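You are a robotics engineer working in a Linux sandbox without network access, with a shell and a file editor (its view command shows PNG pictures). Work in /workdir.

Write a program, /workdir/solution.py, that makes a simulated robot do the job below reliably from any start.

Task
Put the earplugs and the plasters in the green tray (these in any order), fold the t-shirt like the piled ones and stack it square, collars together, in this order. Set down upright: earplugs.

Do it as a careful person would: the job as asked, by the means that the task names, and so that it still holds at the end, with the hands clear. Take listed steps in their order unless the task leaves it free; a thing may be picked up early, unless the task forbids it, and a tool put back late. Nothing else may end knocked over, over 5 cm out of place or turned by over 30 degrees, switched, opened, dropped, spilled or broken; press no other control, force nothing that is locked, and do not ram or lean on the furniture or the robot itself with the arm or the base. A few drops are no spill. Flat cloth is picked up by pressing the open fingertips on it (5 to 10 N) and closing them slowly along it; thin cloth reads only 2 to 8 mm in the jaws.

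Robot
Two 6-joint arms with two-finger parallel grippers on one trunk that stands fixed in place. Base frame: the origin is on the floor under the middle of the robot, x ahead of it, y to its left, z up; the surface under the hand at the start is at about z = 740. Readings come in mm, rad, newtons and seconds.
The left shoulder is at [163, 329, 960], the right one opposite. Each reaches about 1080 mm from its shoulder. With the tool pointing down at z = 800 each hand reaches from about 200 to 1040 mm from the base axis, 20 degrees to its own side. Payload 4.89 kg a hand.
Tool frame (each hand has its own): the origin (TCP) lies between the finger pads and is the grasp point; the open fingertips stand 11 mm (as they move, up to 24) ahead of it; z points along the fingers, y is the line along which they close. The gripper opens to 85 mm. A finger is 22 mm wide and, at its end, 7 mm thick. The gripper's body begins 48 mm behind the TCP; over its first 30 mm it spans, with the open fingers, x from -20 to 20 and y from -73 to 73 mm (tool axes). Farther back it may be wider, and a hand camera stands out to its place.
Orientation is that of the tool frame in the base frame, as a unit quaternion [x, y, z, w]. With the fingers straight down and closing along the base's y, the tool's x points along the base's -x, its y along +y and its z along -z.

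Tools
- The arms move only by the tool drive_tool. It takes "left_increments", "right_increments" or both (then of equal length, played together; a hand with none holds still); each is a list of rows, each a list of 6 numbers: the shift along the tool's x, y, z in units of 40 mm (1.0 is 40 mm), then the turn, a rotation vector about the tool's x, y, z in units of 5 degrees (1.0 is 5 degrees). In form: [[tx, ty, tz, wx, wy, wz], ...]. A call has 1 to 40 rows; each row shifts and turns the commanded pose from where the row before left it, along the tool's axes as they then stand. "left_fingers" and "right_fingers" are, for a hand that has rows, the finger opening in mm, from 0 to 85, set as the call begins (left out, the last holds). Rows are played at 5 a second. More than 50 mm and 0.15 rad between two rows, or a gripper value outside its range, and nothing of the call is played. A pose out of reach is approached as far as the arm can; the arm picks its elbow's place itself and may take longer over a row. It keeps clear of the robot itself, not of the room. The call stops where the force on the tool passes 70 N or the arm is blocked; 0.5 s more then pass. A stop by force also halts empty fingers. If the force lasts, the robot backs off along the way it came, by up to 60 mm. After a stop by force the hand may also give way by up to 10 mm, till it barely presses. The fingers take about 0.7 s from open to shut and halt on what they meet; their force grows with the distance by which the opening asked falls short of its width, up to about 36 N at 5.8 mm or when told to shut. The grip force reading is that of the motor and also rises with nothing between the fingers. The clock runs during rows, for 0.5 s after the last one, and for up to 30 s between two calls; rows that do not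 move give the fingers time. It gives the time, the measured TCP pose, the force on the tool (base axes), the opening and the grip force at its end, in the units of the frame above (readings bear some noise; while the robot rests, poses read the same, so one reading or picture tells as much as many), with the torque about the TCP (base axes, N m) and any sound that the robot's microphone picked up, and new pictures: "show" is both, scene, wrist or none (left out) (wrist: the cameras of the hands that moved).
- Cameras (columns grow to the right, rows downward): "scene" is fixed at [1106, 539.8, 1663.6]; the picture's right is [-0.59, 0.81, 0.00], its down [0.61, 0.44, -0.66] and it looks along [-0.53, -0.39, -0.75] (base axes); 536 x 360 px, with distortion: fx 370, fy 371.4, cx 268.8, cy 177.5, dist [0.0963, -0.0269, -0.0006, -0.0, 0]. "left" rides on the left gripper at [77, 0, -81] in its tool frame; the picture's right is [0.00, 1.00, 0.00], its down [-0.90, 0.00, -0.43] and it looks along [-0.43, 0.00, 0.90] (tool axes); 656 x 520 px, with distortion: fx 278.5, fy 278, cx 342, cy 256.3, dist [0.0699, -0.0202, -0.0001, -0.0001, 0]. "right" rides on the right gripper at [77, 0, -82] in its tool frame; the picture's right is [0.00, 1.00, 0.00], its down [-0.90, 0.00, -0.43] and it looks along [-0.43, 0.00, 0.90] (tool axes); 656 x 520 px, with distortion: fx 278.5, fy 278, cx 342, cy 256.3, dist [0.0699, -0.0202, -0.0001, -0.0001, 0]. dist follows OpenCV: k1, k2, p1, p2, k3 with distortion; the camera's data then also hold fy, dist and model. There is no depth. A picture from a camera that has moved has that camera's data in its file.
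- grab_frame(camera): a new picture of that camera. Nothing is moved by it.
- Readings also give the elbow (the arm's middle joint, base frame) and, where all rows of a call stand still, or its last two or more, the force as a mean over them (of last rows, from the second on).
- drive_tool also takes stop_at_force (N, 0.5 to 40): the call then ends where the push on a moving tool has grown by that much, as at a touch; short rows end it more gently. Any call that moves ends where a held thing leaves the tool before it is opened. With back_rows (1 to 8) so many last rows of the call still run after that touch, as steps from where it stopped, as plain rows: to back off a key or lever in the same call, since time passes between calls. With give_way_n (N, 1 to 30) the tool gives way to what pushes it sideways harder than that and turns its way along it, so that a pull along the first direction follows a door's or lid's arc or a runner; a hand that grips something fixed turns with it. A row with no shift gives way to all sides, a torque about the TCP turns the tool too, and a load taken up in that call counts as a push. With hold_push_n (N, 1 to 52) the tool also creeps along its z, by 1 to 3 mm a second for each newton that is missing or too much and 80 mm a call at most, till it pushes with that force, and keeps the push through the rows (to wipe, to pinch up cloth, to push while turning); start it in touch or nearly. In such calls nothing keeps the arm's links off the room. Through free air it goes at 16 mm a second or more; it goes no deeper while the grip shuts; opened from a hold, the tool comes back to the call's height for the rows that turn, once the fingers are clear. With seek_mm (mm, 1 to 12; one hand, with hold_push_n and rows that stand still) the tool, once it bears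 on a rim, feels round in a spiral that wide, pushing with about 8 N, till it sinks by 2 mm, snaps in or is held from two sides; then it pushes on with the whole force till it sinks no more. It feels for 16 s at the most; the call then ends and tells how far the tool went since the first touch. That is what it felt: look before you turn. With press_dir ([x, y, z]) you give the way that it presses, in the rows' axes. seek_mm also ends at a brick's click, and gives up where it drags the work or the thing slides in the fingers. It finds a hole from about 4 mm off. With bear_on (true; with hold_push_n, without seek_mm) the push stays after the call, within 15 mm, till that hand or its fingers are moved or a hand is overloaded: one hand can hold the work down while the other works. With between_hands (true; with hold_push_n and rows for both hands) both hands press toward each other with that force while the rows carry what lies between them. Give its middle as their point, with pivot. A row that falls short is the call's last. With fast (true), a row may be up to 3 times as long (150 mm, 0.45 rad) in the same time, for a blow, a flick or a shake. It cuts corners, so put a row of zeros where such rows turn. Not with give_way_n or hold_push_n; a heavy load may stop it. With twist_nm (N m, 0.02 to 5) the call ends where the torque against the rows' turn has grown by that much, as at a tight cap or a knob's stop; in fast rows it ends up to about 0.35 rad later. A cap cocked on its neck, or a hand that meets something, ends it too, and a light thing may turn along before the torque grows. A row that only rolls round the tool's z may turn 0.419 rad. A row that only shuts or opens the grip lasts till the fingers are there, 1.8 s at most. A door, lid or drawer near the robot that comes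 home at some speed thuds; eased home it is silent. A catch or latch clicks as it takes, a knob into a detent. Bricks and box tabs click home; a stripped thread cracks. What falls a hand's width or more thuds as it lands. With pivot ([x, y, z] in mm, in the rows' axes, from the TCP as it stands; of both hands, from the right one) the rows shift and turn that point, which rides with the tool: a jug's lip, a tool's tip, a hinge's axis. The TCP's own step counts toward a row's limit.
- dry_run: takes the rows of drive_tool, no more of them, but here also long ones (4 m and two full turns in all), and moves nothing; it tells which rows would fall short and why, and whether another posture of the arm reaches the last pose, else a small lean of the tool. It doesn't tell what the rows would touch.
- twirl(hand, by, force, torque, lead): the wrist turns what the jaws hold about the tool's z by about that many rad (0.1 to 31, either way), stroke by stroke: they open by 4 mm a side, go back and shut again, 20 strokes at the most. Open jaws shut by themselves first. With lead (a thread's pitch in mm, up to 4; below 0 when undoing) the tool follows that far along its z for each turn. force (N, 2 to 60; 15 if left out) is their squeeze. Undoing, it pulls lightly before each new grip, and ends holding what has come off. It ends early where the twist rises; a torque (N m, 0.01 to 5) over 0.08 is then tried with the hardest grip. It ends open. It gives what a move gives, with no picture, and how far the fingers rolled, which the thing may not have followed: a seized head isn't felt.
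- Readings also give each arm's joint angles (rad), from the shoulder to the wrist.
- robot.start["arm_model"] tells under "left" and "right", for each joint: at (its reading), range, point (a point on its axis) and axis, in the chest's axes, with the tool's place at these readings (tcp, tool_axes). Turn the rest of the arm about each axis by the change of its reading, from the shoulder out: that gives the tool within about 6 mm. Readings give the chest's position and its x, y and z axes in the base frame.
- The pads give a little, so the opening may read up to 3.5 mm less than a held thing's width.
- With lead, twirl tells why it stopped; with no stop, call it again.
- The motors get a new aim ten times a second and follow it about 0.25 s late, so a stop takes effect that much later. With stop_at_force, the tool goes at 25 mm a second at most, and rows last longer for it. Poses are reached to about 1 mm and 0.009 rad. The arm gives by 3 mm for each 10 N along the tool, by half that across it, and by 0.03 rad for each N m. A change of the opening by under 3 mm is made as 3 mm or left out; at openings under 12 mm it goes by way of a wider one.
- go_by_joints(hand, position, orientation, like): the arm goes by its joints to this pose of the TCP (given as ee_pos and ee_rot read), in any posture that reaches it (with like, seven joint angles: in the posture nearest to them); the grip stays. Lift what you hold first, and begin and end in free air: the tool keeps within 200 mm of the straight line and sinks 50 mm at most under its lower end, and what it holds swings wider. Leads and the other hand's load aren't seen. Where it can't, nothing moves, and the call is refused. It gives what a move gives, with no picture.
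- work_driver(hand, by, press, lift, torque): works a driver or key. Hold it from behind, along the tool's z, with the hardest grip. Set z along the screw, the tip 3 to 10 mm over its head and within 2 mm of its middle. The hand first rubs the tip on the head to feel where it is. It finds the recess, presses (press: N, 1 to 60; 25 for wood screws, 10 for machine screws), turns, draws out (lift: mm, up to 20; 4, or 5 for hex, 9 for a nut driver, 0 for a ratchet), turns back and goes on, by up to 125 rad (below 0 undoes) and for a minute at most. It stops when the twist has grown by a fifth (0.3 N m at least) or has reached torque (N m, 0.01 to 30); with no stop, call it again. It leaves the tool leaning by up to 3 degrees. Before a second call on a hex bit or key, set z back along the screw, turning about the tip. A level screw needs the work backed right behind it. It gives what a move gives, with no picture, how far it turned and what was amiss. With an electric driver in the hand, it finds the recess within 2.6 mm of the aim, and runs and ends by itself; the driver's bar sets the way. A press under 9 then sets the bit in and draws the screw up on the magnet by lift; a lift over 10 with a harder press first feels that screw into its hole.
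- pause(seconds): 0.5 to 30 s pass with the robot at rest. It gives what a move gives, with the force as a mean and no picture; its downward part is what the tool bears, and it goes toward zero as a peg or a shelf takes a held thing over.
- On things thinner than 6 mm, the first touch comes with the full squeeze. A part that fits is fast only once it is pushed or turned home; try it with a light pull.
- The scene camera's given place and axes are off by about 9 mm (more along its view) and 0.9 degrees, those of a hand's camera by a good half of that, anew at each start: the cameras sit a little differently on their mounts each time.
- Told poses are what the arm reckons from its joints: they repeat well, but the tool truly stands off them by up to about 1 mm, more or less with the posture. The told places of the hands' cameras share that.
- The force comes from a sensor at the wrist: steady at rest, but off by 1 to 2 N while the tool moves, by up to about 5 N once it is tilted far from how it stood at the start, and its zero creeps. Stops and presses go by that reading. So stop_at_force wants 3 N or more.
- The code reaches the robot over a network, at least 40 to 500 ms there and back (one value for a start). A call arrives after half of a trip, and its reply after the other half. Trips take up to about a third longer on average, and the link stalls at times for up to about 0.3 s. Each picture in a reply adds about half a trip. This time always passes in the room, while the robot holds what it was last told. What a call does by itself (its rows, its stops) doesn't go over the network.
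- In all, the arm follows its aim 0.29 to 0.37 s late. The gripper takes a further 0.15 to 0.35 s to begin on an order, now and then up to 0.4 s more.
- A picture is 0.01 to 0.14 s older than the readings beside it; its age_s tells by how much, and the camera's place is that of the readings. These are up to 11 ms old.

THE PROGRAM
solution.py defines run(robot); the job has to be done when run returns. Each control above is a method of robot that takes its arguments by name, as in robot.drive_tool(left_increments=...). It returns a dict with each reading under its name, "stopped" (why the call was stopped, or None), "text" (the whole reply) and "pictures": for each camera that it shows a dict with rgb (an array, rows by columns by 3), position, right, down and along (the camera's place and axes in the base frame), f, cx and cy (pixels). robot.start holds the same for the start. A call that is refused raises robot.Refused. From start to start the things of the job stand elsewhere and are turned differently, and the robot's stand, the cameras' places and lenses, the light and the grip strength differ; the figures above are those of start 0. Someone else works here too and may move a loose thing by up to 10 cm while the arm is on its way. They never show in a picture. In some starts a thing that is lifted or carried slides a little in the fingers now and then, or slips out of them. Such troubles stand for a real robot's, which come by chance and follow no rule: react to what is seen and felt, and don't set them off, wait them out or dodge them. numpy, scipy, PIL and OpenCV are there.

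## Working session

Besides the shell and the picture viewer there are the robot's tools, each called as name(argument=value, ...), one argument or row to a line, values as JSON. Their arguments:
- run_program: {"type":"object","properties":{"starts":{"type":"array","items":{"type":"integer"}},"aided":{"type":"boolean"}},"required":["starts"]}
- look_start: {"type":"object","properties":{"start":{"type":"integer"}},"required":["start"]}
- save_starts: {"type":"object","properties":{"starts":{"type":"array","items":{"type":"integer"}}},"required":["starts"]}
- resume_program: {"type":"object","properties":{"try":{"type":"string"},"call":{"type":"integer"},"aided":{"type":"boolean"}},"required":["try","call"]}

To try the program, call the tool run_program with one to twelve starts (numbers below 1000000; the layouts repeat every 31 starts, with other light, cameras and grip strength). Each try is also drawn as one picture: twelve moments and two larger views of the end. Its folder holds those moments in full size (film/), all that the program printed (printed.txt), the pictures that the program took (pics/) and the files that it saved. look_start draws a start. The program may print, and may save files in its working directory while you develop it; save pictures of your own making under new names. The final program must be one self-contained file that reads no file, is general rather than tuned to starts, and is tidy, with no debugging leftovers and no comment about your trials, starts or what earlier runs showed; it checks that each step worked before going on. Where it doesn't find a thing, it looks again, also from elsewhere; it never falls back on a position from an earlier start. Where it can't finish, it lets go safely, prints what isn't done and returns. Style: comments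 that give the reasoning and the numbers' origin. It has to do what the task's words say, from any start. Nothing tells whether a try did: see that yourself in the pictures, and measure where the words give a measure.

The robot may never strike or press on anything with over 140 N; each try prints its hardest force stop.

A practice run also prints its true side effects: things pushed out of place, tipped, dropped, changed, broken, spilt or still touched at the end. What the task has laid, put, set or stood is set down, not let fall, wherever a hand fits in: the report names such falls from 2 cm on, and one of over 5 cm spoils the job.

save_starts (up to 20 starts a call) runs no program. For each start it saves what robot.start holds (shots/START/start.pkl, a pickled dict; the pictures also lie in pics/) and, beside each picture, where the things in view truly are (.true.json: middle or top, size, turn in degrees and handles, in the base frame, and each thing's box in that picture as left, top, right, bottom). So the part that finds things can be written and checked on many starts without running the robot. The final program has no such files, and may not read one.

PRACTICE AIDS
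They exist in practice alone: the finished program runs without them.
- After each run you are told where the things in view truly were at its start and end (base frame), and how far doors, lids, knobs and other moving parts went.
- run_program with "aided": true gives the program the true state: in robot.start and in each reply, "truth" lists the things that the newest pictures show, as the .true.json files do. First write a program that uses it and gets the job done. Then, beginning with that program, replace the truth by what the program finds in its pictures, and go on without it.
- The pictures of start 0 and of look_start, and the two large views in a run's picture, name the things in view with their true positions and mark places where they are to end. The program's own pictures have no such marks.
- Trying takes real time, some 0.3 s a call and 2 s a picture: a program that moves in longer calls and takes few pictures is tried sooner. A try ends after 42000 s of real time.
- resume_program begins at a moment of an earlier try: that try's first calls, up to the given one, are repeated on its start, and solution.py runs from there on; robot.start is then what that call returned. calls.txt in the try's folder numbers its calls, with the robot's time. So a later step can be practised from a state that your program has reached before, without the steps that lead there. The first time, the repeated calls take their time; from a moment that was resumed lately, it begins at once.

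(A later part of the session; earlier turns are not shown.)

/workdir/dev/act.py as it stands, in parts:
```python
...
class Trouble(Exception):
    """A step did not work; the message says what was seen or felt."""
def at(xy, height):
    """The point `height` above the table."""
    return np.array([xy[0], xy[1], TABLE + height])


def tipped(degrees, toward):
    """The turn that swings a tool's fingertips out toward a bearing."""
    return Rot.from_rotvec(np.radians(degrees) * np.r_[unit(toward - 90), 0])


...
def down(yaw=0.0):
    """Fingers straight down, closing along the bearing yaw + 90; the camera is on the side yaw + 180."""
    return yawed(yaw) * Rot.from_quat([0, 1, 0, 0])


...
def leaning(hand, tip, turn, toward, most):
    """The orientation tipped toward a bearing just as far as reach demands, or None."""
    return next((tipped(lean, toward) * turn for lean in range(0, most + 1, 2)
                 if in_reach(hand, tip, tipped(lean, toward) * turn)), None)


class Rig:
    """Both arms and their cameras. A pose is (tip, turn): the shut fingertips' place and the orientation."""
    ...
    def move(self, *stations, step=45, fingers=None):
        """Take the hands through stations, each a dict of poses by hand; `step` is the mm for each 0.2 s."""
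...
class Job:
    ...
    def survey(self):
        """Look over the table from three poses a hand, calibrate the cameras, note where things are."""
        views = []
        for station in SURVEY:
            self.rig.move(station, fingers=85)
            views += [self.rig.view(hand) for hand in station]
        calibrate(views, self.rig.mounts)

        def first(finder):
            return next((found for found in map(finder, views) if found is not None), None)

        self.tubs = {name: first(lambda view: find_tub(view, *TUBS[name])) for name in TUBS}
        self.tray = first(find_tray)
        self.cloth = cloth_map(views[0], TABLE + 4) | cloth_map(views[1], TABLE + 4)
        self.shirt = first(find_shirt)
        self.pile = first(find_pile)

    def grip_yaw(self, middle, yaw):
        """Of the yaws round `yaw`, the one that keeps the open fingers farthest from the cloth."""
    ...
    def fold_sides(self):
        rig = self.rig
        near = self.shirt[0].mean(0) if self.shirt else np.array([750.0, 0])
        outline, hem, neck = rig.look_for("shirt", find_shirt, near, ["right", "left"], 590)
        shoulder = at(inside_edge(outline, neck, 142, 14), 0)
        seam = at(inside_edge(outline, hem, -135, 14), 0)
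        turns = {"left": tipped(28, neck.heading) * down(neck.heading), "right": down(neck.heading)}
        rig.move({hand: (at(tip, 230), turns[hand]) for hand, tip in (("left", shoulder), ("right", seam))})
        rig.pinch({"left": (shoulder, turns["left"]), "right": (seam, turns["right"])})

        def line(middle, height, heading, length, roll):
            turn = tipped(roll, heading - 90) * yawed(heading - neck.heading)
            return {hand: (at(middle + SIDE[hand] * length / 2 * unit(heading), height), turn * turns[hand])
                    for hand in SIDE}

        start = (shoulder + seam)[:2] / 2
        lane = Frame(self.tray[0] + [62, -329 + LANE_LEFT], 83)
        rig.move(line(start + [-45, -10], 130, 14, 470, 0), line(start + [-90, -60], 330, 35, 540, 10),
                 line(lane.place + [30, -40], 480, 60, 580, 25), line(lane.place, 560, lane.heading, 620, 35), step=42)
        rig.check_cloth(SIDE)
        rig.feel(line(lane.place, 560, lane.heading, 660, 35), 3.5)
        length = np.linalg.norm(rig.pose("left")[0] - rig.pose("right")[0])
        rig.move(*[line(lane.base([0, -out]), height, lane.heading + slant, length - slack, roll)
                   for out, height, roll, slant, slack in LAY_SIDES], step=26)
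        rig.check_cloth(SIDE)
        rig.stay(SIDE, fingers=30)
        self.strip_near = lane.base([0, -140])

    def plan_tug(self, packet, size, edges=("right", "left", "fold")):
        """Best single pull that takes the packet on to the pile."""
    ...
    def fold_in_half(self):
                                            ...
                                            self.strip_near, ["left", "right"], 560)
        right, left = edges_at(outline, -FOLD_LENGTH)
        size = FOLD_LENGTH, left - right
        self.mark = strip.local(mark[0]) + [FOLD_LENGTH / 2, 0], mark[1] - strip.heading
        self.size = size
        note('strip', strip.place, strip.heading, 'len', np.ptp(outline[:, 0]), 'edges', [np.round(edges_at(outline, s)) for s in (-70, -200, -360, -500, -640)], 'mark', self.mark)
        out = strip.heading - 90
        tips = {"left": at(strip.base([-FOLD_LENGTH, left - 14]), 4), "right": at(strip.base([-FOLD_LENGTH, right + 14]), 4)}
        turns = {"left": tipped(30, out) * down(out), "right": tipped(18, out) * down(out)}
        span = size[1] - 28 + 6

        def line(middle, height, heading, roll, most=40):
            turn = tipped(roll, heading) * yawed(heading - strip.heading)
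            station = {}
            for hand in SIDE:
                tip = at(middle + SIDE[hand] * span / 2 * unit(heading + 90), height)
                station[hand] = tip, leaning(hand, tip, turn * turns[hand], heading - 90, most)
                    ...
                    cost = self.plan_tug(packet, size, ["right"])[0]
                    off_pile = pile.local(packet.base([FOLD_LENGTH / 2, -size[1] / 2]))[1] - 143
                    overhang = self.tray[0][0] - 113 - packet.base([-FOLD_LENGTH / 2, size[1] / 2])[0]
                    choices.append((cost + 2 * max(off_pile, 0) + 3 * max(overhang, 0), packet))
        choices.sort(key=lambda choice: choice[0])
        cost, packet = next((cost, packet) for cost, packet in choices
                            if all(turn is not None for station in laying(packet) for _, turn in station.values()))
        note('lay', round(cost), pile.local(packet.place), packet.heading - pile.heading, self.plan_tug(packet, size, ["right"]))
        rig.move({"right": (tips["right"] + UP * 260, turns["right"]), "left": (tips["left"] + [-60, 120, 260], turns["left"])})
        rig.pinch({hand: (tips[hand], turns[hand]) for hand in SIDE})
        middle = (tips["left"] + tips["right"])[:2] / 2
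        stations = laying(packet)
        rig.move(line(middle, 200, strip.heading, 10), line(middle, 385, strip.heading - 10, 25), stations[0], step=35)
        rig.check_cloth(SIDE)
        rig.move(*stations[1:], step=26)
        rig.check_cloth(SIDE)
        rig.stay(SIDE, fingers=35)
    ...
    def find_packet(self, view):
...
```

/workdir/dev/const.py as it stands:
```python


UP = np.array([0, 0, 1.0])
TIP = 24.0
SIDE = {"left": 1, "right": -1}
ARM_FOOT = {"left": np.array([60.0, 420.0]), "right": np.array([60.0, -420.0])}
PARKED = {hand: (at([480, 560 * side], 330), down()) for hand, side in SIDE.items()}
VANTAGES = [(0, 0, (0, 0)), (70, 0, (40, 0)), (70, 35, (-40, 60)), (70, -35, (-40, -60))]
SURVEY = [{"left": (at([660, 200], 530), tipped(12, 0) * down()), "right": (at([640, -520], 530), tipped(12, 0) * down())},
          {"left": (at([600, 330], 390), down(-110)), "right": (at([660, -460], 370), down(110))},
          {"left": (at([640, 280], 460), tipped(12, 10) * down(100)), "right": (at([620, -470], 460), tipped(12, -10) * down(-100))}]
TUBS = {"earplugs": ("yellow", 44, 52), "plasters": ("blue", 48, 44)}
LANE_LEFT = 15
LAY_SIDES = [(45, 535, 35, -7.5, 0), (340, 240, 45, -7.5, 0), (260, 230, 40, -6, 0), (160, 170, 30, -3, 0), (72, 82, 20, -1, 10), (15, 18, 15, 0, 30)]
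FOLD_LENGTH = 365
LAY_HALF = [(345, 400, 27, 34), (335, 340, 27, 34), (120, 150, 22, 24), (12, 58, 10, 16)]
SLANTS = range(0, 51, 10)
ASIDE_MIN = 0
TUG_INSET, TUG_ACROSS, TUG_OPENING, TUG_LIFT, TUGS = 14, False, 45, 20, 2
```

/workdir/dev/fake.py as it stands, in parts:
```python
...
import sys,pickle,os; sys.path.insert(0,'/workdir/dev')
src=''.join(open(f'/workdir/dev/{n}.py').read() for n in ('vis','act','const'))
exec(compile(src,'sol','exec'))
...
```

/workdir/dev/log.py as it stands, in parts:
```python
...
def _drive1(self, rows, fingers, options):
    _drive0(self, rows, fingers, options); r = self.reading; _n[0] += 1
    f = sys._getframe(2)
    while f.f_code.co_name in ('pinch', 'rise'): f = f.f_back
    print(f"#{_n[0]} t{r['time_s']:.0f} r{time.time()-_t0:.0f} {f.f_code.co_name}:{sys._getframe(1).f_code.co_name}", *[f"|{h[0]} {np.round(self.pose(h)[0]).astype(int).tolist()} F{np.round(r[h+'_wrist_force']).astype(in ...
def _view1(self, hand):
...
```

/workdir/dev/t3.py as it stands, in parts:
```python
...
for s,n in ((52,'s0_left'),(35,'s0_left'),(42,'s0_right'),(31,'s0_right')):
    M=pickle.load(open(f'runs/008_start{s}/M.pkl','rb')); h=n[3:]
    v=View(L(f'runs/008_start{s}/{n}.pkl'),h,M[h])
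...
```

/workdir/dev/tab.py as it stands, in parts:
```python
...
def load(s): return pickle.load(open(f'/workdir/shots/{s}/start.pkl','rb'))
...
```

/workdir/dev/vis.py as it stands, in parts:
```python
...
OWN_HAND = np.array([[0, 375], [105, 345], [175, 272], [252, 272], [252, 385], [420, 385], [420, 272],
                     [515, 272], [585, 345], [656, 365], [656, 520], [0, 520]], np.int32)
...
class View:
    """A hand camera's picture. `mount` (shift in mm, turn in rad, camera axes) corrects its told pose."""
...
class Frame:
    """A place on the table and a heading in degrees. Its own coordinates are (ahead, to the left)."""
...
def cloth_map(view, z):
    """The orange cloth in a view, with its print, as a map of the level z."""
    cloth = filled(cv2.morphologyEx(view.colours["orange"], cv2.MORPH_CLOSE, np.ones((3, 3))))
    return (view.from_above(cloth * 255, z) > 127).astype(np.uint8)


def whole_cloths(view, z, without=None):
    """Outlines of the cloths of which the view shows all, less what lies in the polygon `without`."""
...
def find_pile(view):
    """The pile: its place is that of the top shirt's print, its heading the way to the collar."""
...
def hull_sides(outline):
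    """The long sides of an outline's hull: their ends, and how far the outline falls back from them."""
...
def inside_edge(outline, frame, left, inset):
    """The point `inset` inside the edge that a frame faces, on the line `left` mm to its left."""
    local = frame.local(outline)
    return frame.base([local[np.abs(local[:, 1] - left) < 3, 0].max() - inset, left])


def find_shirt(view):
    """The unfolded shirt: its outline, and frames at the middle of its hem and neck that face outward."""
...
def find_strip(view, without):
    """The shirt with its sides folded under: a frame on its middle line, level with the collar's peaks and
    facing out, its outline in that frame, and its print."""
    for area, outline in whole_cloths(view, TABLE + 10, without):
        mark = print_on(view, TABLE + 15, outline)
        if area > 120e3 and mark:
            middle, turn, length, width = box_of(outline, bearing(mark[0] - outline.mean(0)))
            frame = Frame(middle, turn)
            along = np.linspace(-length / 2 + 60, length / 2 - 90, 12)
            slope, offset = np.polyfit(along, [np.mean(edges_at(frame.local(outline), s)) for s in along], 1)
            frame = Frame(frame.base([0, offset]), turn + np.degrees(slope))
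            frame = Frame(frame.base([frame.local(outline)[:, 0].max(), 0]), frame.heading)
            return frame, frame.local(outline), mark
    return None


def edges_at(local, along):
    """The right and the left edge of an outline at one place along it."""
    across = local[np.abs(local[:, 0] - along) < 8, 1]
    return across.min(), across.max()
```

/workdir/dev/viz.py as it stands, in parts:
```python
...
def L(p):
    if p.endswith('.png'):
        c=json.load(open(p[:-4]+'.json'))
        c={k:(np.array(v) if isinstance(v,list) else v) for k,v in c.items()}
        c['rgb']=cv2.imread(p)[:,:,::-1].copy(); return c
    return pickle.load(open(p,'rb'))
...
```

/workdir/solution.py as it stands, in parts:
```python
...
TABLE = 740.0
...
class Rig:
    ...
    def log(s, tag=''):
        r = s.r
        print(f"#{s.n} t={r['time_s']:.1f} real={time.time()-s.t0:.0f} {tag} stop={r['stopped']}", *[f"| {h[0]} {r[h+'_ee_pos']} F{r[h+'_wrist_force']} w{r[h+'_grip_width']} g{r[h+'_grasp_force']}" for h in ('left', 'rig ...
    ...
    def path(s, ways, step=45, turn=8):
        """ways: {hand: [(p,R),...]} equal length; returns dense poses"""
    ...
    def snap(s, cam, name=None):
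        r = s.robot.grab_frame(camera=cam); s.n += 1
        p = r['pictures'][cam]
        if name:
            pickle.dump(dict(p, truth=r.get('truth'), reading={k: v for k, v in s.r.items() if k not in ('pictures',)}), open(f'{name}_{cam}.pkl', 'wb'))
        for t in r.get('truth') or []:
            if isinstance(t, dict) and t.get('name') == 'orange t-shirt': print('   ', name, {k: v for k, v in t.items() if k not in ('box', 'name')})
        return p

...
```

```bash
cd /workdir; python3 - <<'EOF'
s=open('dev/act.py').read()
s=s.replace('''"right": tipped(18, out) * down(out)}''','''"right": leaning("right", tips["right"] + UP * 130, tipped(10, out) * down(out), out, 26)}''')
s=s.replace('''rig.move({"right": (tips["right"] + UP * 260, turns["right"]), "left": (tips["left"] + [-60, 120, 260], turns["left"])})''','''rig.move({"right": (tips["right"] + UP * 130, turns["right"]), "left": (tips["left"] + [-60, 120, 130], turns["left"])})''')
s=s.replace('''        rig.move({hand: (at(tip, 230), turns[hand]) for hand, tip in (("left", shoulder), ("right", seam))})
''','''        rig.move({hand: (at(tip - [40, 0, 0], 150), turns[hand]) for hand, tip in (("left", shoulder), ("right", seam))})
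''')
open('dev/act.py','w').write(s)
EOF
python3 dev/fake.py | grep -c unreach
cat > dev/var.py <<'EOF'
def _ls(o, sl, k): return [(o - 295, 535, 35, sl, 0), (o, 240, 45, sl, 0), (o - 80, 230, 40, sl * .8, 0), (160, 170, 30, sl * .4, 0), (72, 82, 20, -1, k / 3), (15, 18, 15, 0, k)]
_A = dict(); _B = dict(TUG_ACROSS=True); _C = dict(TUG_ACROSS=True, TUG_INSET=24, TUG_OPENING=70); _D = dict(TUG_INSET=22, TUG_OPENING=60, TUG_LIFT=8); _E = dict(TUG_LIFT=45)
VARIANTS = {
 40: dict(_A, LAY_SIDES=_ls(340, -7.5, 30)), 55: dict(_A, LAY_SIDES=_ls(340, -7.5, 15)),
 42: dict(_B, LAY_SIDES=_ls(340, -9, 30)), 60: dict(_B, LAY_SIDES=_ls(355, -7.5, 20)),
 44: dict(_C, LAY_SIDES=_ls(325, -7.5, 20)), 43: dict(_C, LAY_SIDES=_ls(340, -6, 20)),
 56: dict(_D, LAY_SIDES=_ls(340, -7.5, 20)), 31: dict(_E, LAY_SIDES=_ls(340, -7.5, 5)),
 48: dict(_A, LAY_SIDES=_ls(340, -7.5, 20)), 52: dict(_C, LAY_SIDES=_ls(340, -7.5, 20)), 34: dict(_B, LAY_SIDES=_ls(355, -9, 20)), 58: dict(_A, LAY_SIDES=_ls(325, -9, 20))}
EOF
cat > dev/mk.sh <<'EOF'
cd /workdir; cat dev/vis.py dev/act.py dev/const.py dev/log.py dev/var.py > solution.py; python3 -m py_compile solution.py
EOF
sh dev/mk.sh
cat > dev/t4.py <<'EOF'
import sys,pickle; sys.path.insert(0,'dev')
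from viz import L
src=''.join(open(f'/workdir/dev/{n}.py').read() for n in ('vis','act','const')).replace('area > 120e3','area > 60e3').replace('v','v')
exec(src)
np.set_printoptions(precision=1, suppress=True, linewidth=220)
M=pickle.load(open('runs/008_start52/M.pkl','rb'))
v=View(L('runs/008_start52/s0_right.pkl'),'right',M['right'])
f,o,m=find_strip(v,np.array([[400,0],[410,0],[410,10.]])); print(f.place,f.heading,edges_at(o,-200),m)
j=Job.__new__(Job); j.mark=np.array([3.,0]),90.; j.packet=Frame([660,-500],0); p=j.find_packet(v); print(p.place,p.heading)
j.pile=find_pile(v); print(j.plan_tug(Frame([660,-500],0),(365,280)))
OWN_HAND[:,1]+=30
for s in (52,35,48):
    M=pickle.load(open(f'runs/008_start{s}/M.pkl','rb')); p=L(f'runs/008_start{s}/s0_left.pkl')
    c=[np.array(t['centre'][:2]) for t in p['truth'] if t['name']=='orange t-shirt'][0]
    v=View(p,'left',M['left'])
    for a,o in whole_cloths(v,744): print(s,a,[(round(np.linalg.norm(a-b)),round(d)) for a,b,d in hull_sides(o)])
    o,h,n=find_shirt(v); print('hem',h.place-c,round(h.heading),'neck',n.place-c,round(n.heading),'S',inside_edge(o,n,142,14)-c,'H',inside_edge(o,h,-135,14)-c)
j.cloth=cloth_map(v,744); print(j.grip_yaw(np.array([726,-245.]),-90))
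EOF
python3 dev/t4.py
```

```text
0
[ 840.5 -566.2] -11.700084262420685 (np.float64(-142.05757509779917), np.float64(141.5224525322652)) (array([ 667. , -528.4]), 77.86940963730501)
[ 658.8 -525.2] -12.05372432749671
(np.float64(75.62620731744217), array([  97.5, -126. ]), np.float64(-90.0), np.float64(1.6768328127224663))
52 238634.0 [(359, 77), (321, 16), (158, 17), (138, 8), (154, 6), (375, 86), (471, 11)]
hem [-244.  -54.] -177 neck [240.  42.] 2 S [186.9 182.1] H [-231.1   81.8]
35 238160.0 [(357, 78), (309, 17), (160, 18), (145, 7), (159, 8), (372, 86), (470, 10)]
hem [-243.  -52.] -178 neck [239.  43.] 3 S [185.1 182.5] H [-231.1   83.6]
48 240428.0 [(345, 79), (318, 16), (158, 17), (148, 7), (146, 8), (377, 87), (473, 12)]
hem [-245.  -53.] -177 neck [240.  44.] 2 S [186.9 184.1] H [-233.1   82.8]
-105
```

```bash
cd /workdir; sed -i 's/neck, 142, 14)/neck, 142, 11)/; s/hem, -135, 14)/hem, -137, 11)/' dev/act.py; sh dev/mk.sh
```

```text
(no output)
```

run_program(
  starts=[40,55,42,60,44,43,56,31,48,52,34,58],
  aided=true,
)

```text
start 40: the program ran to its end; ended at 9 s after 7 calls; force stops 0; side effects: none; picture: runs/009_start40/film.png
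truly, at the start (base frame, mm): earplugs middle [746.0, 254.0, 766.0], turned -167.0 degrees; green tray top [598.0, 210.0, 744.0], turned -90.0 degrees; plasters middle [733.0, -465.0, 762.0], turned -51.0 degrees; orange t-shirt middle [807.0, -129.0, 750.0], its own corners (two of the hem, then the upper outer ends) [[550.0, 56.0, 742.0], [574.0, -418.0, 750.0], [947.0, -443.0, 743.0], [871.0, 238.0, 766.0]], the middle of its top edge [1035.0, -86.0, 742.0], 70% lying open; green tray middle [598.0, 210.0, 755.0], turned -90.0 degrees
truly, at the end (base frame, mm): earplugs middle [746.0, 254.0, 766.0], turned -167.0 degrees; green tray top [598.0, 210.0, 744.0], turned -90.0 degrees; plasters middle [733.0, -465.0, 762.0], turned -51.0 degrees; orange t-shirt middle [807.0, -129.0, 750.0], its own corners (two of the hem, then the upper outer ends) [[550.0, 56.0, 742.0], [574.0, -418.0, 750.0], [947.0, -443.0, 743.0], [871.0, 238.0, 766.0]], the middle of its top edge [1035.0, -86.0, 742.0], 70% lying open; green tray middle [598.0, 210.0, 755.0], turned -90.0 degrees
FAILED Trouble('the left hand stopped short of [ 640.  280. 1200.]')

start 55: the program ran to its end; ended at 10 s after 7 calls; force stops 0; side effects: none; picture: runs/009_start55/film.png
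truly, at the start (base frame, mm): earplugs middle [723.0, 258.0, 766.0], turned 158.0 degrees; green tray top [598.0, 260.0, 744.0], turned -90.0 degrees; plasters middle [729.0, -393.0, 762.0], turned -81.0 degrees; orange t-shirt middle [807.0, -79.0, 750.0], its own corners (two of the hem, then the upper outer ends) [[550.0, 106.0, 742.0], [574.0, -368.0, 750.0], [947.0, -393.0, 743.0], [871.0, 288.0, 766.0]], the middle of its top edge [1035.0, -36.0, 742.0], 70% lying open; green tray middle [598.0, 260.0, 755.0], turned -90.0 degrees
truly, at the end (base frame, mm): earplugs middle [723.0, 258.0, 766.0], turned 158.0 degrees; green tray top [598.0, 260.0, 744.0], turned -90.0 degrees; plasters middle [729.0, -393.0, 762.0], turned -81.0 degrees; orange t-shirt middle [807.0, -79.0, 750.0], its own corners (two of the hem, then the upper outer ends) [[550.0, 106.0, 742.0], [574.0, -368.0, 750.0], [947.0, -393.0, 743.0], [871.0, 288.0, 766.0]], the middle of its top edge [1035.0, -36.0, 742.0], 70% lying open; green tray middle [598.0, 260.0, 755.0], turned -90.0 degrees
FAILED Trouble('the left hand stopped short of [ 640.  280. 1200.]')

start 42: the program ran to its end; ended at 12 s after 7 calls; force stops 0; side effects: none; picture: runs/009_start42/film.png
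truly, at the start (base frame, mm): earplugs middle [737.0, 175.0, 766.0], turned -109.0 degrees; green tray top [598.0, 210.0, 744.0], turned -90.0 degrees; plasters middle [768.0, -452.0, 762.0], turned -70.0 degrees; orange t-shirt middle [807.0, -129.0, 750.0], its own corners (two of the hem, then the upper outer ends) [[550.0, 56.0, 742.0], [574.0, -418.0, 750.0], [947.0, -443.0, 743.0], [871.0, 238.0, 766.0]], the middle of its top edge [1035.0, -86.0, 742.0], 70% lying open; green tray middle [598.0, 210.0, 755.0], turned -90.0 degrees; folded orange t-shirt middle [736.0, -668.0, 769.0], turned -97.0 degrees; folded orange t-shirt middle [740.0, -681.0, 749.0], turned -99.0 degrees
truly, at the end (base frame, mm): earplugs middle [737.0, 175.0, 766.0], turned -109.0 degrees; green tray top [598.0, 210.0, 744.0], turned -90.0 degrees; plasters middle [768.0, -452.0, 762.0], turned -70.0 degrees; orange t-shirt middle [807.0, -129.0, 750.0], its own corners (two of the hem, then the upper outer ends) [[550.0, 56.0, 742.0], [574.0, -418.0, 750.0], [947.0, -443.0, 743.0], [871.0, 238.0, 766.0]], the middle of its top edge [1035.0, -86.0, 742.0], 70% lying open; green tray middle [598.0, 210.0, 755.0], turned -90.0 degrees
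FAILED Trouble('the left hand stopped short of [ 640.  280. 1200.]')

start 60: the program ran to its end; ended at 11 s after 7 calls; force stops 0; side effects: none; picture: runs/009_start60/film.png
truly, at the start (base frame, mm): earplugs middle [778.0, 359.0, 766.0], turned 62.0 degrees; green tray top [598.0, 260.0, 744.0], turned -90.0 degrees; plasters middle [745.0, -391.0, 762.0], turned -101.0 degrees; orange t-shirt middle [807.0, -79.0, 750.0], its own corners (two of the hem, then the upper outer ends) [[550.0, 106.0, 742.0], [574.0, -368.0, 750.0], [947.0, -393.0, 743.0], [871.0, 288.0, 766.0]], the middle of its top edge [1035.0, -36.0, 742.0], 70% lying open
truly, at the end (base frame, mm): earplugs middle [778.0, 359.0, 766.0], turned 62.0 degrees; green tray top [598.0, 260.0, 744.0], turned -90.0 degrees; plasters middle [745.0, -391.0, 762.0], turned -101.0 degrees; orange t-shirt middle [807.0, -79.0, 750.0], its own corners (two of the hem, then the upper outer ends) [[550.0, 106.0, 742.0], [574.0, -368.0, 750.0], [947.0, -393.0, 743.0], [871.0, 288.0, 766.0]], the middle of its top edge [1035.0, -36.0, 742.0], 70% lying open; green tray middle [598.0, 260.0, 755.0], turned -90.0 degrees; folded orange t-shirt middle [769.0, -606.0, 769.0], turned -82.0 degrees
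FAILED Trouble('the left hand stopped short of [ 640.  280. 1200.]')

start 44: the program ran to its end; ended at 11 s after 7 calls; force stops 0; side effects: none; picture: runs/009_start44/film.png
truly, at the start (base frame, mm): earplugs middle [752.0, 236.0, 766.0], turned 102.0 degrees; green tray top [598.0, 210.0, 744.0], turned -90.0 degrees; plasters middle [718.0, -451.0, 762.0], turned -99.0 degrees; orange t-shirt middle [807.0, -129.0, 750.0], its own corners (two of the hem, then the upper outer ends) [[550.0, 56.0, 742.0], [574.0, -418.0, 750.0], [947.0, -443.0, 743.0], [871.0, 238.0, 766.0]], the middle of its top edge [1035.0, -86.0, 742.0], 70% lying open; green tray middle [598.0, 210.0, 755.0], turned -90.0 degrees; folded orange t-shirt middle [801.0, -655.0, 769.0], turned -93.0 degrees
truly, at the end (base frame, mm): earplugs middle [752.0, 236.0, 766.0], turned 102.0 degrees; green tray top [598.0, 210.0, 744.0], turned -90.0 degrees; plasters middle [718.0, -451.0, 762.0], turned -99.0 degrees; orange t-shirt middle [807.0, -129.0, 750.0], its own corners (two of the hem, then the upper outer ends) [[550.0, 56.0, 742.0], [574.0, -418.0, 750.0], [947.0, -443.0, 743.0], [871.0, 238.0, 766.0]], the middle of its top edge [1035.0, -86.0, 742.0], 70% lying open; green tray middle [598.0, 210.0, 755.0], turned -90.0 degrees
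FAILED Trouble('the left hand stopped short of [ 640.  280. 1200.]')

start 43: the program ran to its end; ended at 13 s after 7 calls; force stops 0; side effects: none; picture: runs/009_start43/film.png
truly, at the start (base frame, mm): earplugs middle [718.0, 377.0, 766.0], turned 103.0 degrees; green tray top [598.0, 260.0, 744.0], turned -90.0 degrees; plasters middle [791.0, -412.0, 762.0], turned -85.0 degrees; orange t-shirt middle [807.0, -79.0, 750.0], its own corners (two of the hem, then the upper outer ends) [[550.0, 106.0, 742.0], [574.0, -368.0, 750.0], [947.0, -393.0, 743.0], [871.0, 288.0, 766.0]], the middle of its top edge [1035.0, -36.0, 742.0], 70% lying open; green tray middle [598.0, 260.0, 755.0], turned -90.0 degrees; folded orange t-shirt middle [785.0, -618.0, 769.0], turned -95.0 degrees; folded orange t-shirt middle [789.0, -633.0, 749.0], turned -98.0 degrees
truly, at the end (base frame, mm): earplugs middle [718.0, 377.0, 766.0], turned 103.0 degrees; green tray top [598.0, 260.0, 744.0], turned -90.0 degrees; plasters middle [791.0, -412.0, 762.0], turned -85.0 degrees; orange t-shirt middle [807.0, -79.0, 750.0], its own corners (two of the hem, then the upper outer ends) [[550.0, 106.0, 742.0], [574.0, -368.0, 750.0], [947.0, -393.0, 743.0], [871.0, 288.0, 766.0]], the middle of its top edge [1035.0, -36.0, 742.0], 70% lying open; green tray middle [598.0, 260.0, 755.0], turned -90.0 degrees; folded orange t-shirt middle [785.0, -618.0, 769.0], turned -95.0 degrees
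FAILED Trouble('the left hand stopped short of [ 640.  280. 1200.]')

start 56: the program ran to its end; ended at 11 s after 7 calls; force stops 0; side effects: none; picture: runs/009_start56/film.png
truly, at the start (base frame, mm): earplugs middle [705.0, 341.0, 766.0], turned -52.0 degrees; green tray top [548.0, 210.0, 744.0], turned -90.0 degrees; plasters middle [711.0, -462.0, 762.0], turned -89.0 degrees; orange t-shirt middle [757.0, -129.0, 750.0], its own corners (two of the hem, then the upper outer ends) [[500.0, 56.0, 742.0], [524.0, -418.0, 750.0], [897.0, -443.0, 743.0], [821.0, 238.0, 766.0]], the middle of its top edge [985.0, -86.0, 742.0], 70% lying open; green tray middle [548.0, 210.0, 755.0], turned -90.0 degrees
truly, at the end (base frame, mm): earplugs middle [705.0, 341.0, 766.0], turned -52.0 degrees; green tray top [548.0, 210.0, 744.0], turned -90.0 degrees; plasters middle [711.0, -462.0, 762.0], turned -89.0 degrees; orange t-shirt middle [757.0, -129.0, 750.0], its own corners (two of the hem, then the upper outer ends) [[500.0, 56.0, 742.0], [524.0, -418.0, 750.0], [897.0, -443.0, 743.0], [821.0, 238.0, 766.0]], the middle of its top edge [985.0, -86.0, 742.0], 70% lying open; green tray middle [548.0, 210.0, 755.0], turned -90.0 degrees
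FAILED Trouble('the left hand stopped short of [ 640.  280. 1200.]')

start 31: the program ran to its end; ended at 15 s after 7 calls; force stops 0; side effects: none; picture: runs/009_start31/film.png
truly, at the start (base frame, mm): earplugs middle [814.0, 331.0, 766.0], turned -122.0 degrees; green tray top [598.0, 210.0, 744.0], turned -90.0 degrees; plasters middle [726.0, -457.0, 762.0], turned -109.0 degrees; orange t-shirt middle [807.0, -129.0, 750.0], its own corners (two of the hem, then the upper outer ends) [[550.0, 56.0, 742.0], [574.0, -418.0, 750.0], [947.0, -443.0, 743.0], [871.0, 238.0, 766.0]], the middle of its top edge [1035.0, -86.0, 742.0], 70% lying open; folded orange t-shirt middle [798.0, -683.0, 769.0], turned -80.0 degrees; folded orange t-shirt middle [803.0, -682.0, 749.0], turned -82.0 degrees
truly, at the end (base frame, mm): earplugs middle [814.0, 331.0, 766.0], turned -122.0 degrees; green tray top [598.0, 210.0, 744.0], turned -90.0 degrees; plasters middle [726.0, -457.0, 762.0], turned -109.0 degrees; orange t-shirt middle [807.0, -129.0, 750.0], its own corners (two of the hem, then the upper outer ends) [[550.0, 56.0, 742.0], [574.0, -418.0, 750.0], [947.0, -443.0, 743.0], [871.0, 238.0, 766.0]], the middle of its top edge [1035.0, -86.0, 742.0], 70% lying open; green tray middle [598.0, 210.0, 755.0], turned -90.0 degrees
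FAILED Trouble('the left hand stopped short of [ 640.  280. 1200.]')

start 48: the program ran to its end; ended at 9 s after 7 calls; force stops 0; side effects: none; picture: runs/009_start48/film.png
truly, at the start (base frame, mm): earplugs middle [760.0, 483.0, 766.0], turned -32.0 degrees; green tray top [548.0, 410.0, 744.0], turned -90.0 degrees; plasters middle [726.0, -245.0, 762.0], turned -84.0 degrees; orange t-shirt middle [757.0, 71.0, 750.0], its own corners (two of the hem, then the upper outer ends) [[500.0, 256.0, 742.0], [524.0, -218.0, 750.0], [897.0, -243.0, 743.0], [821.0, 438.0, 766.0]], the middle of its top edge [985.0, 114.0, 742.0], 70% lying open; green tray middle [548.0, 410.0, 755.0], turned -90.0 degrees
truly, at the end (base frame, mm): earplugs middle [760.0, 483.0, 766.0], turned -32.0 degrees; green tray top [548.0, 410.0, 744.0], turned -90.0 degrees; plasters middle [726.0, -245.0, 762.0], turned -84.0 degrees; orange t-shirt middle [757.0, 71.0, 750.0], its own corners (two of the hem, then the upper outer ends) [[500.0, 256.0, 742.0], [524.0, -218.0, 750.0], [897.0, -243.0, 743.0], [821.0, 438.0, 766.0]], the middle of its top edge [985.0, 114.0, 742.0], 70% lying open; folded orange t-shirt middle [678.0, -469.0, 769.0], turned -84.0 degrees; folded orange t-shirt middle [683.0, -470.0, 749.0], turned -86.0 degrees; green tray middle [548.0, 410.0, 755.0], turned -90.0 degrees
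FAILED Trouble('the left hand stopped short of [ 640.  280. 1200.]')

start 52: the program ran to its end; ended at 9 s after 7 calls; force stops 0; side effects: none; picture: runs/009_start52/film.png
truly, at the start (base frame, mm): earplugs middle [643.0, 449.0, 766.0], turned -155.0 degrees; green tray top [498.0, 360.0, 744.0], turned -90.0 degrees; plasters middle [662.0, -286.0, 762.0], turned -94.0 degrees; orange t-shirt middle [707.0, 21.0, 750.0], its own corners (two of the hem, then the upper outer ends) [[450.0, 206.0, 742.0], [474.0, -268.0, 750.0], [847.0, -293.0, 743.0], [771.0, 388.0, 766.0]], the middle of its top edge [935.0, 64.0, 742.0], 70% lying open; green tray middle [498.0, 360.0, 755.0], turned -90.0 degrees; folded orange t-shirt middle [660.0, -526.0, 769.0], turned -101.0 degrees
truly, at the end (base frame, mm): earplugs middle [643.0, 449.0, 766.0], turned -155.0 degrees; green tray top [498.0, 360.0, 744.0], turned -90.0 degrees; plasters middle [662.0, -286.0, 762.0], turned -94.0 degrees; orange t-shirt middle [707.0, 21.0, 750.0], its own corners (two of the hem, then the upper outer ends) [[450.0, 206.0, 742.0], [474.0, -268.0, 750.0], [847.0, -293.0, 743.0], [771.0, 388.0, 766.0]], the middle of its top edge [935.0, 64.0, 742.0], 70% lying open; folded orange t-shirt middle [660.0, -526.0, 769.0], turned -101.0 degrees; folded orange t-shirt middle [662.0, -533.0, 749.0], turned -104.0 degrees
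FAILED Trouble('the left hand stopped short of [ 640.  280. 1200.]')

start 34: the program ran to its end; ended at 10 s after 7 calls; force stops 0; side effects: none; picture: runs/009_start34/film.png
truly, at the start (base frame, mm): earplugs middle [790.0, 375.0, 766.0], turned -117.0 degrees; green tray top [598.0, 360.0, 744.0], turned -90.0 degrees; plasters middle [736.0, -309.0, 762.0], turned -104.0 degrees; orange t-shirt middle [807.0, 21.0, 750.0], its own corners (two of the hem, then the upper outer ends) [[550.0, 206.0, 742.0], [574.0, -268.0, 750.0], [947.0, -293.0, 743.0], [871.0, 388.0, 766.0]], the middle of its top edge [1035.0, 64.0, 742.0], 70% lying open; green tray middle [598.0, 360.0, 755.0], turned -90.0 degrees
truly, at the end (base frame, mm): earplugs middle [790.0, 375.0, 766.0], turned -117.0 degrees; green tray top [598.0, 360.0, 744.0], turned -90.0 degrees; plasters middle [736.0, -309.0, 762.0], turned -104.0 degrees; orange t-shirt middle [807.0, 21.0, 750.0], its own corners (two of the hem, then the upper outer ends) [[550.0, 206.0, 742.0], [574.0, -268.0, 750.0], [947.0, -293.0, 743.0], [871.0, 388.0, 766.0]], the middle of its top edge [1035.0, 64.0, 742.0], 70% lying open; folded orange t-shirt middle [772.0, -549.0, 769.0], turned -73.0 degrees; green tray middle [598.0, 360.0, 755.0], turned -90.0 degrees; folded orange t-shirt middle [777.0, -555.0, 749.0], turned -76.0 degrees
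FAILED Trouble('the left hand stopped short of [ 640.  280. 1200.]')

start 58: the program ran to its end; ended at 11 s after 7 calls; force stops 0; side effects: none; picture: runs/009_start58/film.png
truly, at the start (base frame, mm): earplugs middle [728.0, 339.0, 766.0], turned -121.0 degrees; green tray top [598.0, 310.0, 744.0], turned -90.0 degrees; plasters middle [779.0, -344.0, 762.0], turned -72.0 degrees; orange t-shirt middle [807.0, -29.0, 750.0], its own corners (two of the hem, then the upper outer ends) [[550.0, 156.0, 742.0], [574.0, -318.0, 750.0], [947.0, -343.0, 743.0], [871.0, 338.0, 766.0]], the middle of its top edge [1035.0, 14.0, 742.0], 70% lying open; green tray middle [598.0, 310.0, 755.0], turned -90.0 degrees
truly, at the end (base frame, mm): earplugs middle [728.0, 339.0, 766.0], turned -121.0 degrees; green tray top [598.0, 310.0, 744.0], turned -90.0 degrees; plasters middle [779.0, -344.0, 762.0], turned -72.0 degrees; orange t-shirt middle [807.0, -29.0, 750.0], its own corners (two of the hem, then the upper outer ends) [[550.0, 156.0, 742.0], [574.0, -318.0, 750.0], [947.0, -343.0, 743.0], [871.0, 338.0, 766.0]], the middle of its top edge [1035.0, 14.0, 742.0], 70% lying open; folded orange t-shirt middle [734.0, -579.0, 769.0], turned -83.0 degrees; green tray middle [598.0, 310.0, 755.0], turned -90.0 degrees; folded orange t-shirt middle [739.0, -579.0, 749.0], turned -86.0 degrees
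FAILED Trouble('the left hand stopped short of [ 640.  280. 1200.]')
```

```bash
cd /workdir; python3 - <<'EOF'
s=open('dev/const.py').read()
a=s.index('SURVEY ='); b=s.index('TUBS =')
s=s[:a]+'''SURVEY = [{"left": (at([640, 280], 440), tipped(12, 10) * down(100)), "right": (at([660, -460], 370), down(100))},
          {"left": (at([660, 200], 530), tipped(12, 0) * down()), "right": (at([640, -520], 530), tipped(12, 0) * down())},
          {"left": (at([600, 330], 390), down(-100)), "right": (at([620, -470], 440), tipped(12, -10) * down(-100))}]
'''+s[b:]
open('dev/const.py','w').write(s)
s=open('dev/act.py').read()
s=s.replace("cloth_map(views[0], TABLE + 4) | cloth_map(views[1], TABLE + 4)","cloth_map(views[2], TABLE + 4) | cloth_map(views[3], TABLE + 4)")
open('dev/act.py','w').write(s)
EOF
sh dev/mk.sh; cat >> solution.py <<'EOF'
def _p(self, poses, opening=45): raise Trouble('dev stop')
Rig.pinch = _p
EOF
```

```text
(no output)
```

run_program(
  starts=[48,31],
  aided=true,
)

```text
start 48: the program ran to its end; ended at 70 s after 36 calls; force stops 0; side effects: none; picture: runs/010_start48/film.png
truly, at the start (base frame, mm): earplugs middle [760.0, 483.0, 766.0], turned -32.0 degrees; green tray top [548.0, 410.0, 744.0], turned -90.0 degrees; plasters middle [726.0, -245.0, 762.0], turned -84.0 degrees; orange t-shirt middle [757.0, 71.0, 750.0], its own corners (two of the hem, then the upper outer ends) [[500.0, 256.0, 742.0], [524.0, -218.0, 750.0], [897.0, -243.0, 743.0], [821.0, 438.0, 766.0]], the middle of its top edge [985.0, 114.0, 742.0], 70% lying open; green tray middle [548.0, 410.0, 755.0], turned -90.0 degrees
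truly, at the end (base frame, mm): earplugs middle [548.0, 447.0, 770.0], turned -32.0 degrees; green tray top [548.0, 410.0, 744.0], turned -90.0 degrees; plasters middle [546.0, 377.0, 766.0], turned -69.0 degrees; orange t-shirt middle [757.0, 71.0, 750.0], its own corners (two of the hem, then the upper outer ends) [[500.0, 256.0, 742.0], [524.0, -218.0, 750.0], [897.0, -243.0, 743.0], [821.0, 438.0, 766.0]], the middle of its top edge [985.0, 114.0, 742.0], 70% lying open; green tray middle [548.0, 410.0, 755.0], turned -90.0 degrees
FAILED Trouble('dev stop')

start 31: the program ran to its end; ended at 87 s after 36 calls; force stops 0; side effects: none; picture: runs/010_start31/film.png
truly, at the start (base frame, mm): earplugs middle [814.0, 331.0, 766.0], turned -122.0 degrees; green tray top [598.0, 210.0, 744.0], turned -90.0 degrees; plasters middle [726.0, -457.0, 762.0], turned -109.0 degrees; orange t-shirt middle [807.0, -129.0, 750.0], its own corners (two of the hem, then the upper outer ends) [[550.0, 56.0, 742.0], [574.0, -418.0, 750.0], [947.0, -443.0, 743.0], [871.0, 238.0, 766.0]], the middle of its top edge [1035.0, -86.0, 742.0], 70% lying open; folded orange t-shirt middle [798.0, -683.0, 769.0], turned -80.0 degrees; folded orange t-shirt middle [803.0, -682.0, 749.0], turned -82.0 degrees
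truly, at the end (base frame, mm): earplugs middle [598.0, 243.0, 770.0], turned -122.0 degrees; green tray top [598.0, 210.0, 744.0], turned -90.0 degrees; plasters middle [598.0, 176.0, 766.0], turned -109.0 degrees; orange t-shirt middle [807.0, -129.0, 750.0], its own corners (two of the hem, then the upper outer ends) [[550.0, 56.0, 742.0], [574.0, -418.0, 750.0], [947.0, -443.0, 743.0], [871.0, 238.0, 766.0]], the middle of its top edge [1035.0, -86.0, 742.0], 70% lying open; green tray middle [598.0, 210.0, 755.0], turned -90.0 degrees
FAILED Trouble('dev stop')
```

```bash
cd /workdir; cat runs/010_start48/log.txt | cut -c1-200; grep -v "^#" runs/010_start31/log.txt | tail -n 8 | cut -c1-200
```

```text
>> variant {'LAY_SIDES': [(45, 535, 35, -7.5, 0), (340, 240, 45, -7.5, 0), (260, 230, 40, -6.0, 0), (160, 170, 30, -3.0, 0), (72, 82, 20, -1, 6.666666666666667), (15, 18, 15, 0, 20)]}
#1 t3 r7 survey:move |l [640,279,1180] F[0,1,0] w85.1 |r [660,-460,1110] F[0,0,0] w85.1  ["left joints allow a turn about the tool's z of", "right joints allow a turn about the tool's z of"]
#2 view left
#3 view right
#4 t7 r18 survey:move |l [660,201,1270] F[0,2,0] w85.1 |r [640,-519,1270] F[1,0,0] w85.1  ["left joints allow a turn about the tool's z of", "right joints allow a turn about the tool's z of"]
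#5 view left
#6 view right
#7 t11 r29 survey:move |l [600,329,1130] F[0,0,0] w85.1 |r [620,-469,1181] F[1,0,0] w85.1  ["left joints allow a turn about the tool's z of", "right joints allow a turn about the tool's z of"]
#8 view left
#9 view right
#10 t16 r46 look_for:move |l [480,561,1071] F[0,0,0] w85.1 |r [682,-470,1159] F[0,0,0] w85.1  ["left joints allow a turn about the tool's z of", "right joints allow a turn about the tool's z of"]
#11 view right
>> pile [ 681.3 -467.8] 5.7 tray (array([547.2, 411. ]), 90.03912549093366) {'earplugs': array([757.7, 484. ]), 'plasters': array([ 725.9, -245.1])}
#12 t20 r55 put_in_tray:move |l [759,482,846] F[-1,1,0] w85.1  ["left joints allow a turn about the tool's z of"]
#13 view left
#14 t21 r60 put_in_tray:move |l [759,485,815] F[0,1,0] w66.5  ["left joints allow a turn about the tool's z of"]
#15 t25 r68 put_in_tray:feel |l [758,483,765] F[-1,1,0] w66.5  ["left joints allow a turn about the tool's z of"]
#16 t27 r74 put_in_tray:stay |l [758,483,765] F[0,0,0] w42.8  ['left_mean force', 'right_mean force', "left joints allow a turn about the tool's z of"]
#17 t31 r84 look_for:move |r [559,103,1218] F[0,0,0] w85.1  ["right joints allow a turn about the tool's z of"]
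#18 view right
#19 t34 r93 put_in_tray:move |l [547,447,786] F[0,0,0] w42.8  ["left joints allow a turn about the tool's z of"]
#20 t36 r99 put_in_tray:feel |l [547,447,768] F[0,0,2] w42.8 stopped in row 7 (left hand): the force on the tool changed by as much as was asked; the commanded pose now lies on the row's line, as far 
#21 t37 r103 put_in_tray:stay |l [547,447,768] F[-1,0,1] w60.5  ['left_mean force', 'right_mean force', "left joints allow a turn about the tool's z of"]
#22 t38 r106 put_in_tray:move |l [547,447,890] F[0,0,0] w60.5  ["left joints allow a turn about the tool's z of"]
#23 t42 r113 put_in_tray:move |r [718,-274,831] F[0,0,0] w85.1  ["right joints allow a turn about the tool's z of"]
#24 view right
#25 t44 r118 put_in_tray:move |r [721,-263,803] F[1,0,1] w70.4  ["right joints allow a turn about the tool's z of"]
#26 t47 r126 put_in_tray:feel |r [726,-245,757] F[0,0,1] w70.4  ["right joints allow a turn about the tool's z of"]
#27 t49 r133 put_in_tray:stay |r [726,-245,758] F[0,-1,1] w47.6  ['left_mean force', 'right_mean force', "right joints allow a turn about the tool's z of"]
#28 t53 r143 look_for:move |l [578,543,1220] F[-1,0,0] w85.1  ["left joints allow a turn about the tool's z of"]
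#29 view left
#30 t58 r164 put_in_tray:move |r [544,377,778] F[0,0,0] w47.6  ["right joints allow a turn about the tool's z of"]
#31 t60 r171 put_in_tray:feel |r [546,377,762] F[1,-1,1] w47.6 stopped in row 7 (right hand): the force on the tool changed by as much as was asked; the commanded pose now lies on the row's line, as f
#32 t62 r175 put_in_tray:stay |r [546,377,762] F[0,0,0] w63.9  ['left_mean force', 'right_mean force', "right joints allow a turn about the tool's z of"]
#33 t63 r178 put_in_tray:move |r [546,377,890] F[0,0,0] w63.9  ["right joints allow a turn about the tool's z of"]
#34 t66 r187 look_for:move |l [479,560,1070] F[0,0,1] w85.1 |r [646,-64,1317] F[1,0,0] w84.9  ["left joints allow a turn about the tool's z of", "right joints allow a turn about the tool's z of"]
#35 view right
#36 t70 r198 fold_sides:move |l [906,254,892] F[0,3,0] w85.1 |r [480,157,891] F[0,0,0] w84.9  ["left joints allow a turn about the tool's z of", "right joints allow a turn about the tool's z of"]
Traceback (most recent call last):
  File "solution.py", line 758, in run
    try: _run0(robot)
         ~~~~~^^^^^^^
  File "solution.py", line 714, in run
    job.fold_sides()
    ~~~~~~~~~~~~~~^^
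  File "solution.py", line 579, in fold_sides
    rig.pinch({"left": (shoulder, turns["left"]), "right": (seam, turns["right"])})
    ~~~~~~~~~^^^^^^^^^^^^^^^^^^^^^^^^^^^^^^^^^^^^^^^^^^^^^^^^^^^^^^^^^^^^^^^^^^^^^^
  File "solution.py", line 769, in _p
    def _p(self, poses, opening=45): raise Trouble('dev stop')
                                     ^^^^^^^^^^^^^^^^^^^^^^^^^
<run_path>.Trouble: dev stop
    ~~~~~~~~~~~~~~^^
  File "solution.py", line 579, in fold_sides
    rig.pinch({"left": (shoulder, turns["left"]), "right": (seam, turns["right"])})
    ~~~~~~~~~^^^^^^^^^^^^^^^^^^^^^^^^^^^^^^^^^^^^^^^^^^^^^^^^^^^^^^^^^^^^^^^^^^^^^^
  File "solution.py", line 769, in _p
    def _p(self, poses, opening=45): raise Trouble('dev stop')
                                     ^^^^^^^^^^^^^^^^^^^^^^^^^
<run_path>.Trouble: dev stop
```

```bash
cd /workdir; python3 - <<'EOF'
s=open('dev/log.py').read()
s=s.replace("r['stopped'] or '', [k for k in r if k not in self.robot.start and k != 'truth'] or ''","(r['stopped'] or '')[:90], [(k, r[k]) for k in r if k not in self.robot.start and k != 'truth' and 'mean force' not in k and 'joints allow' not in k] or ''")
open('dev/log.py','w').write(s)
EOF
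sh dev/mk.sh
```

```text
(no output)
```

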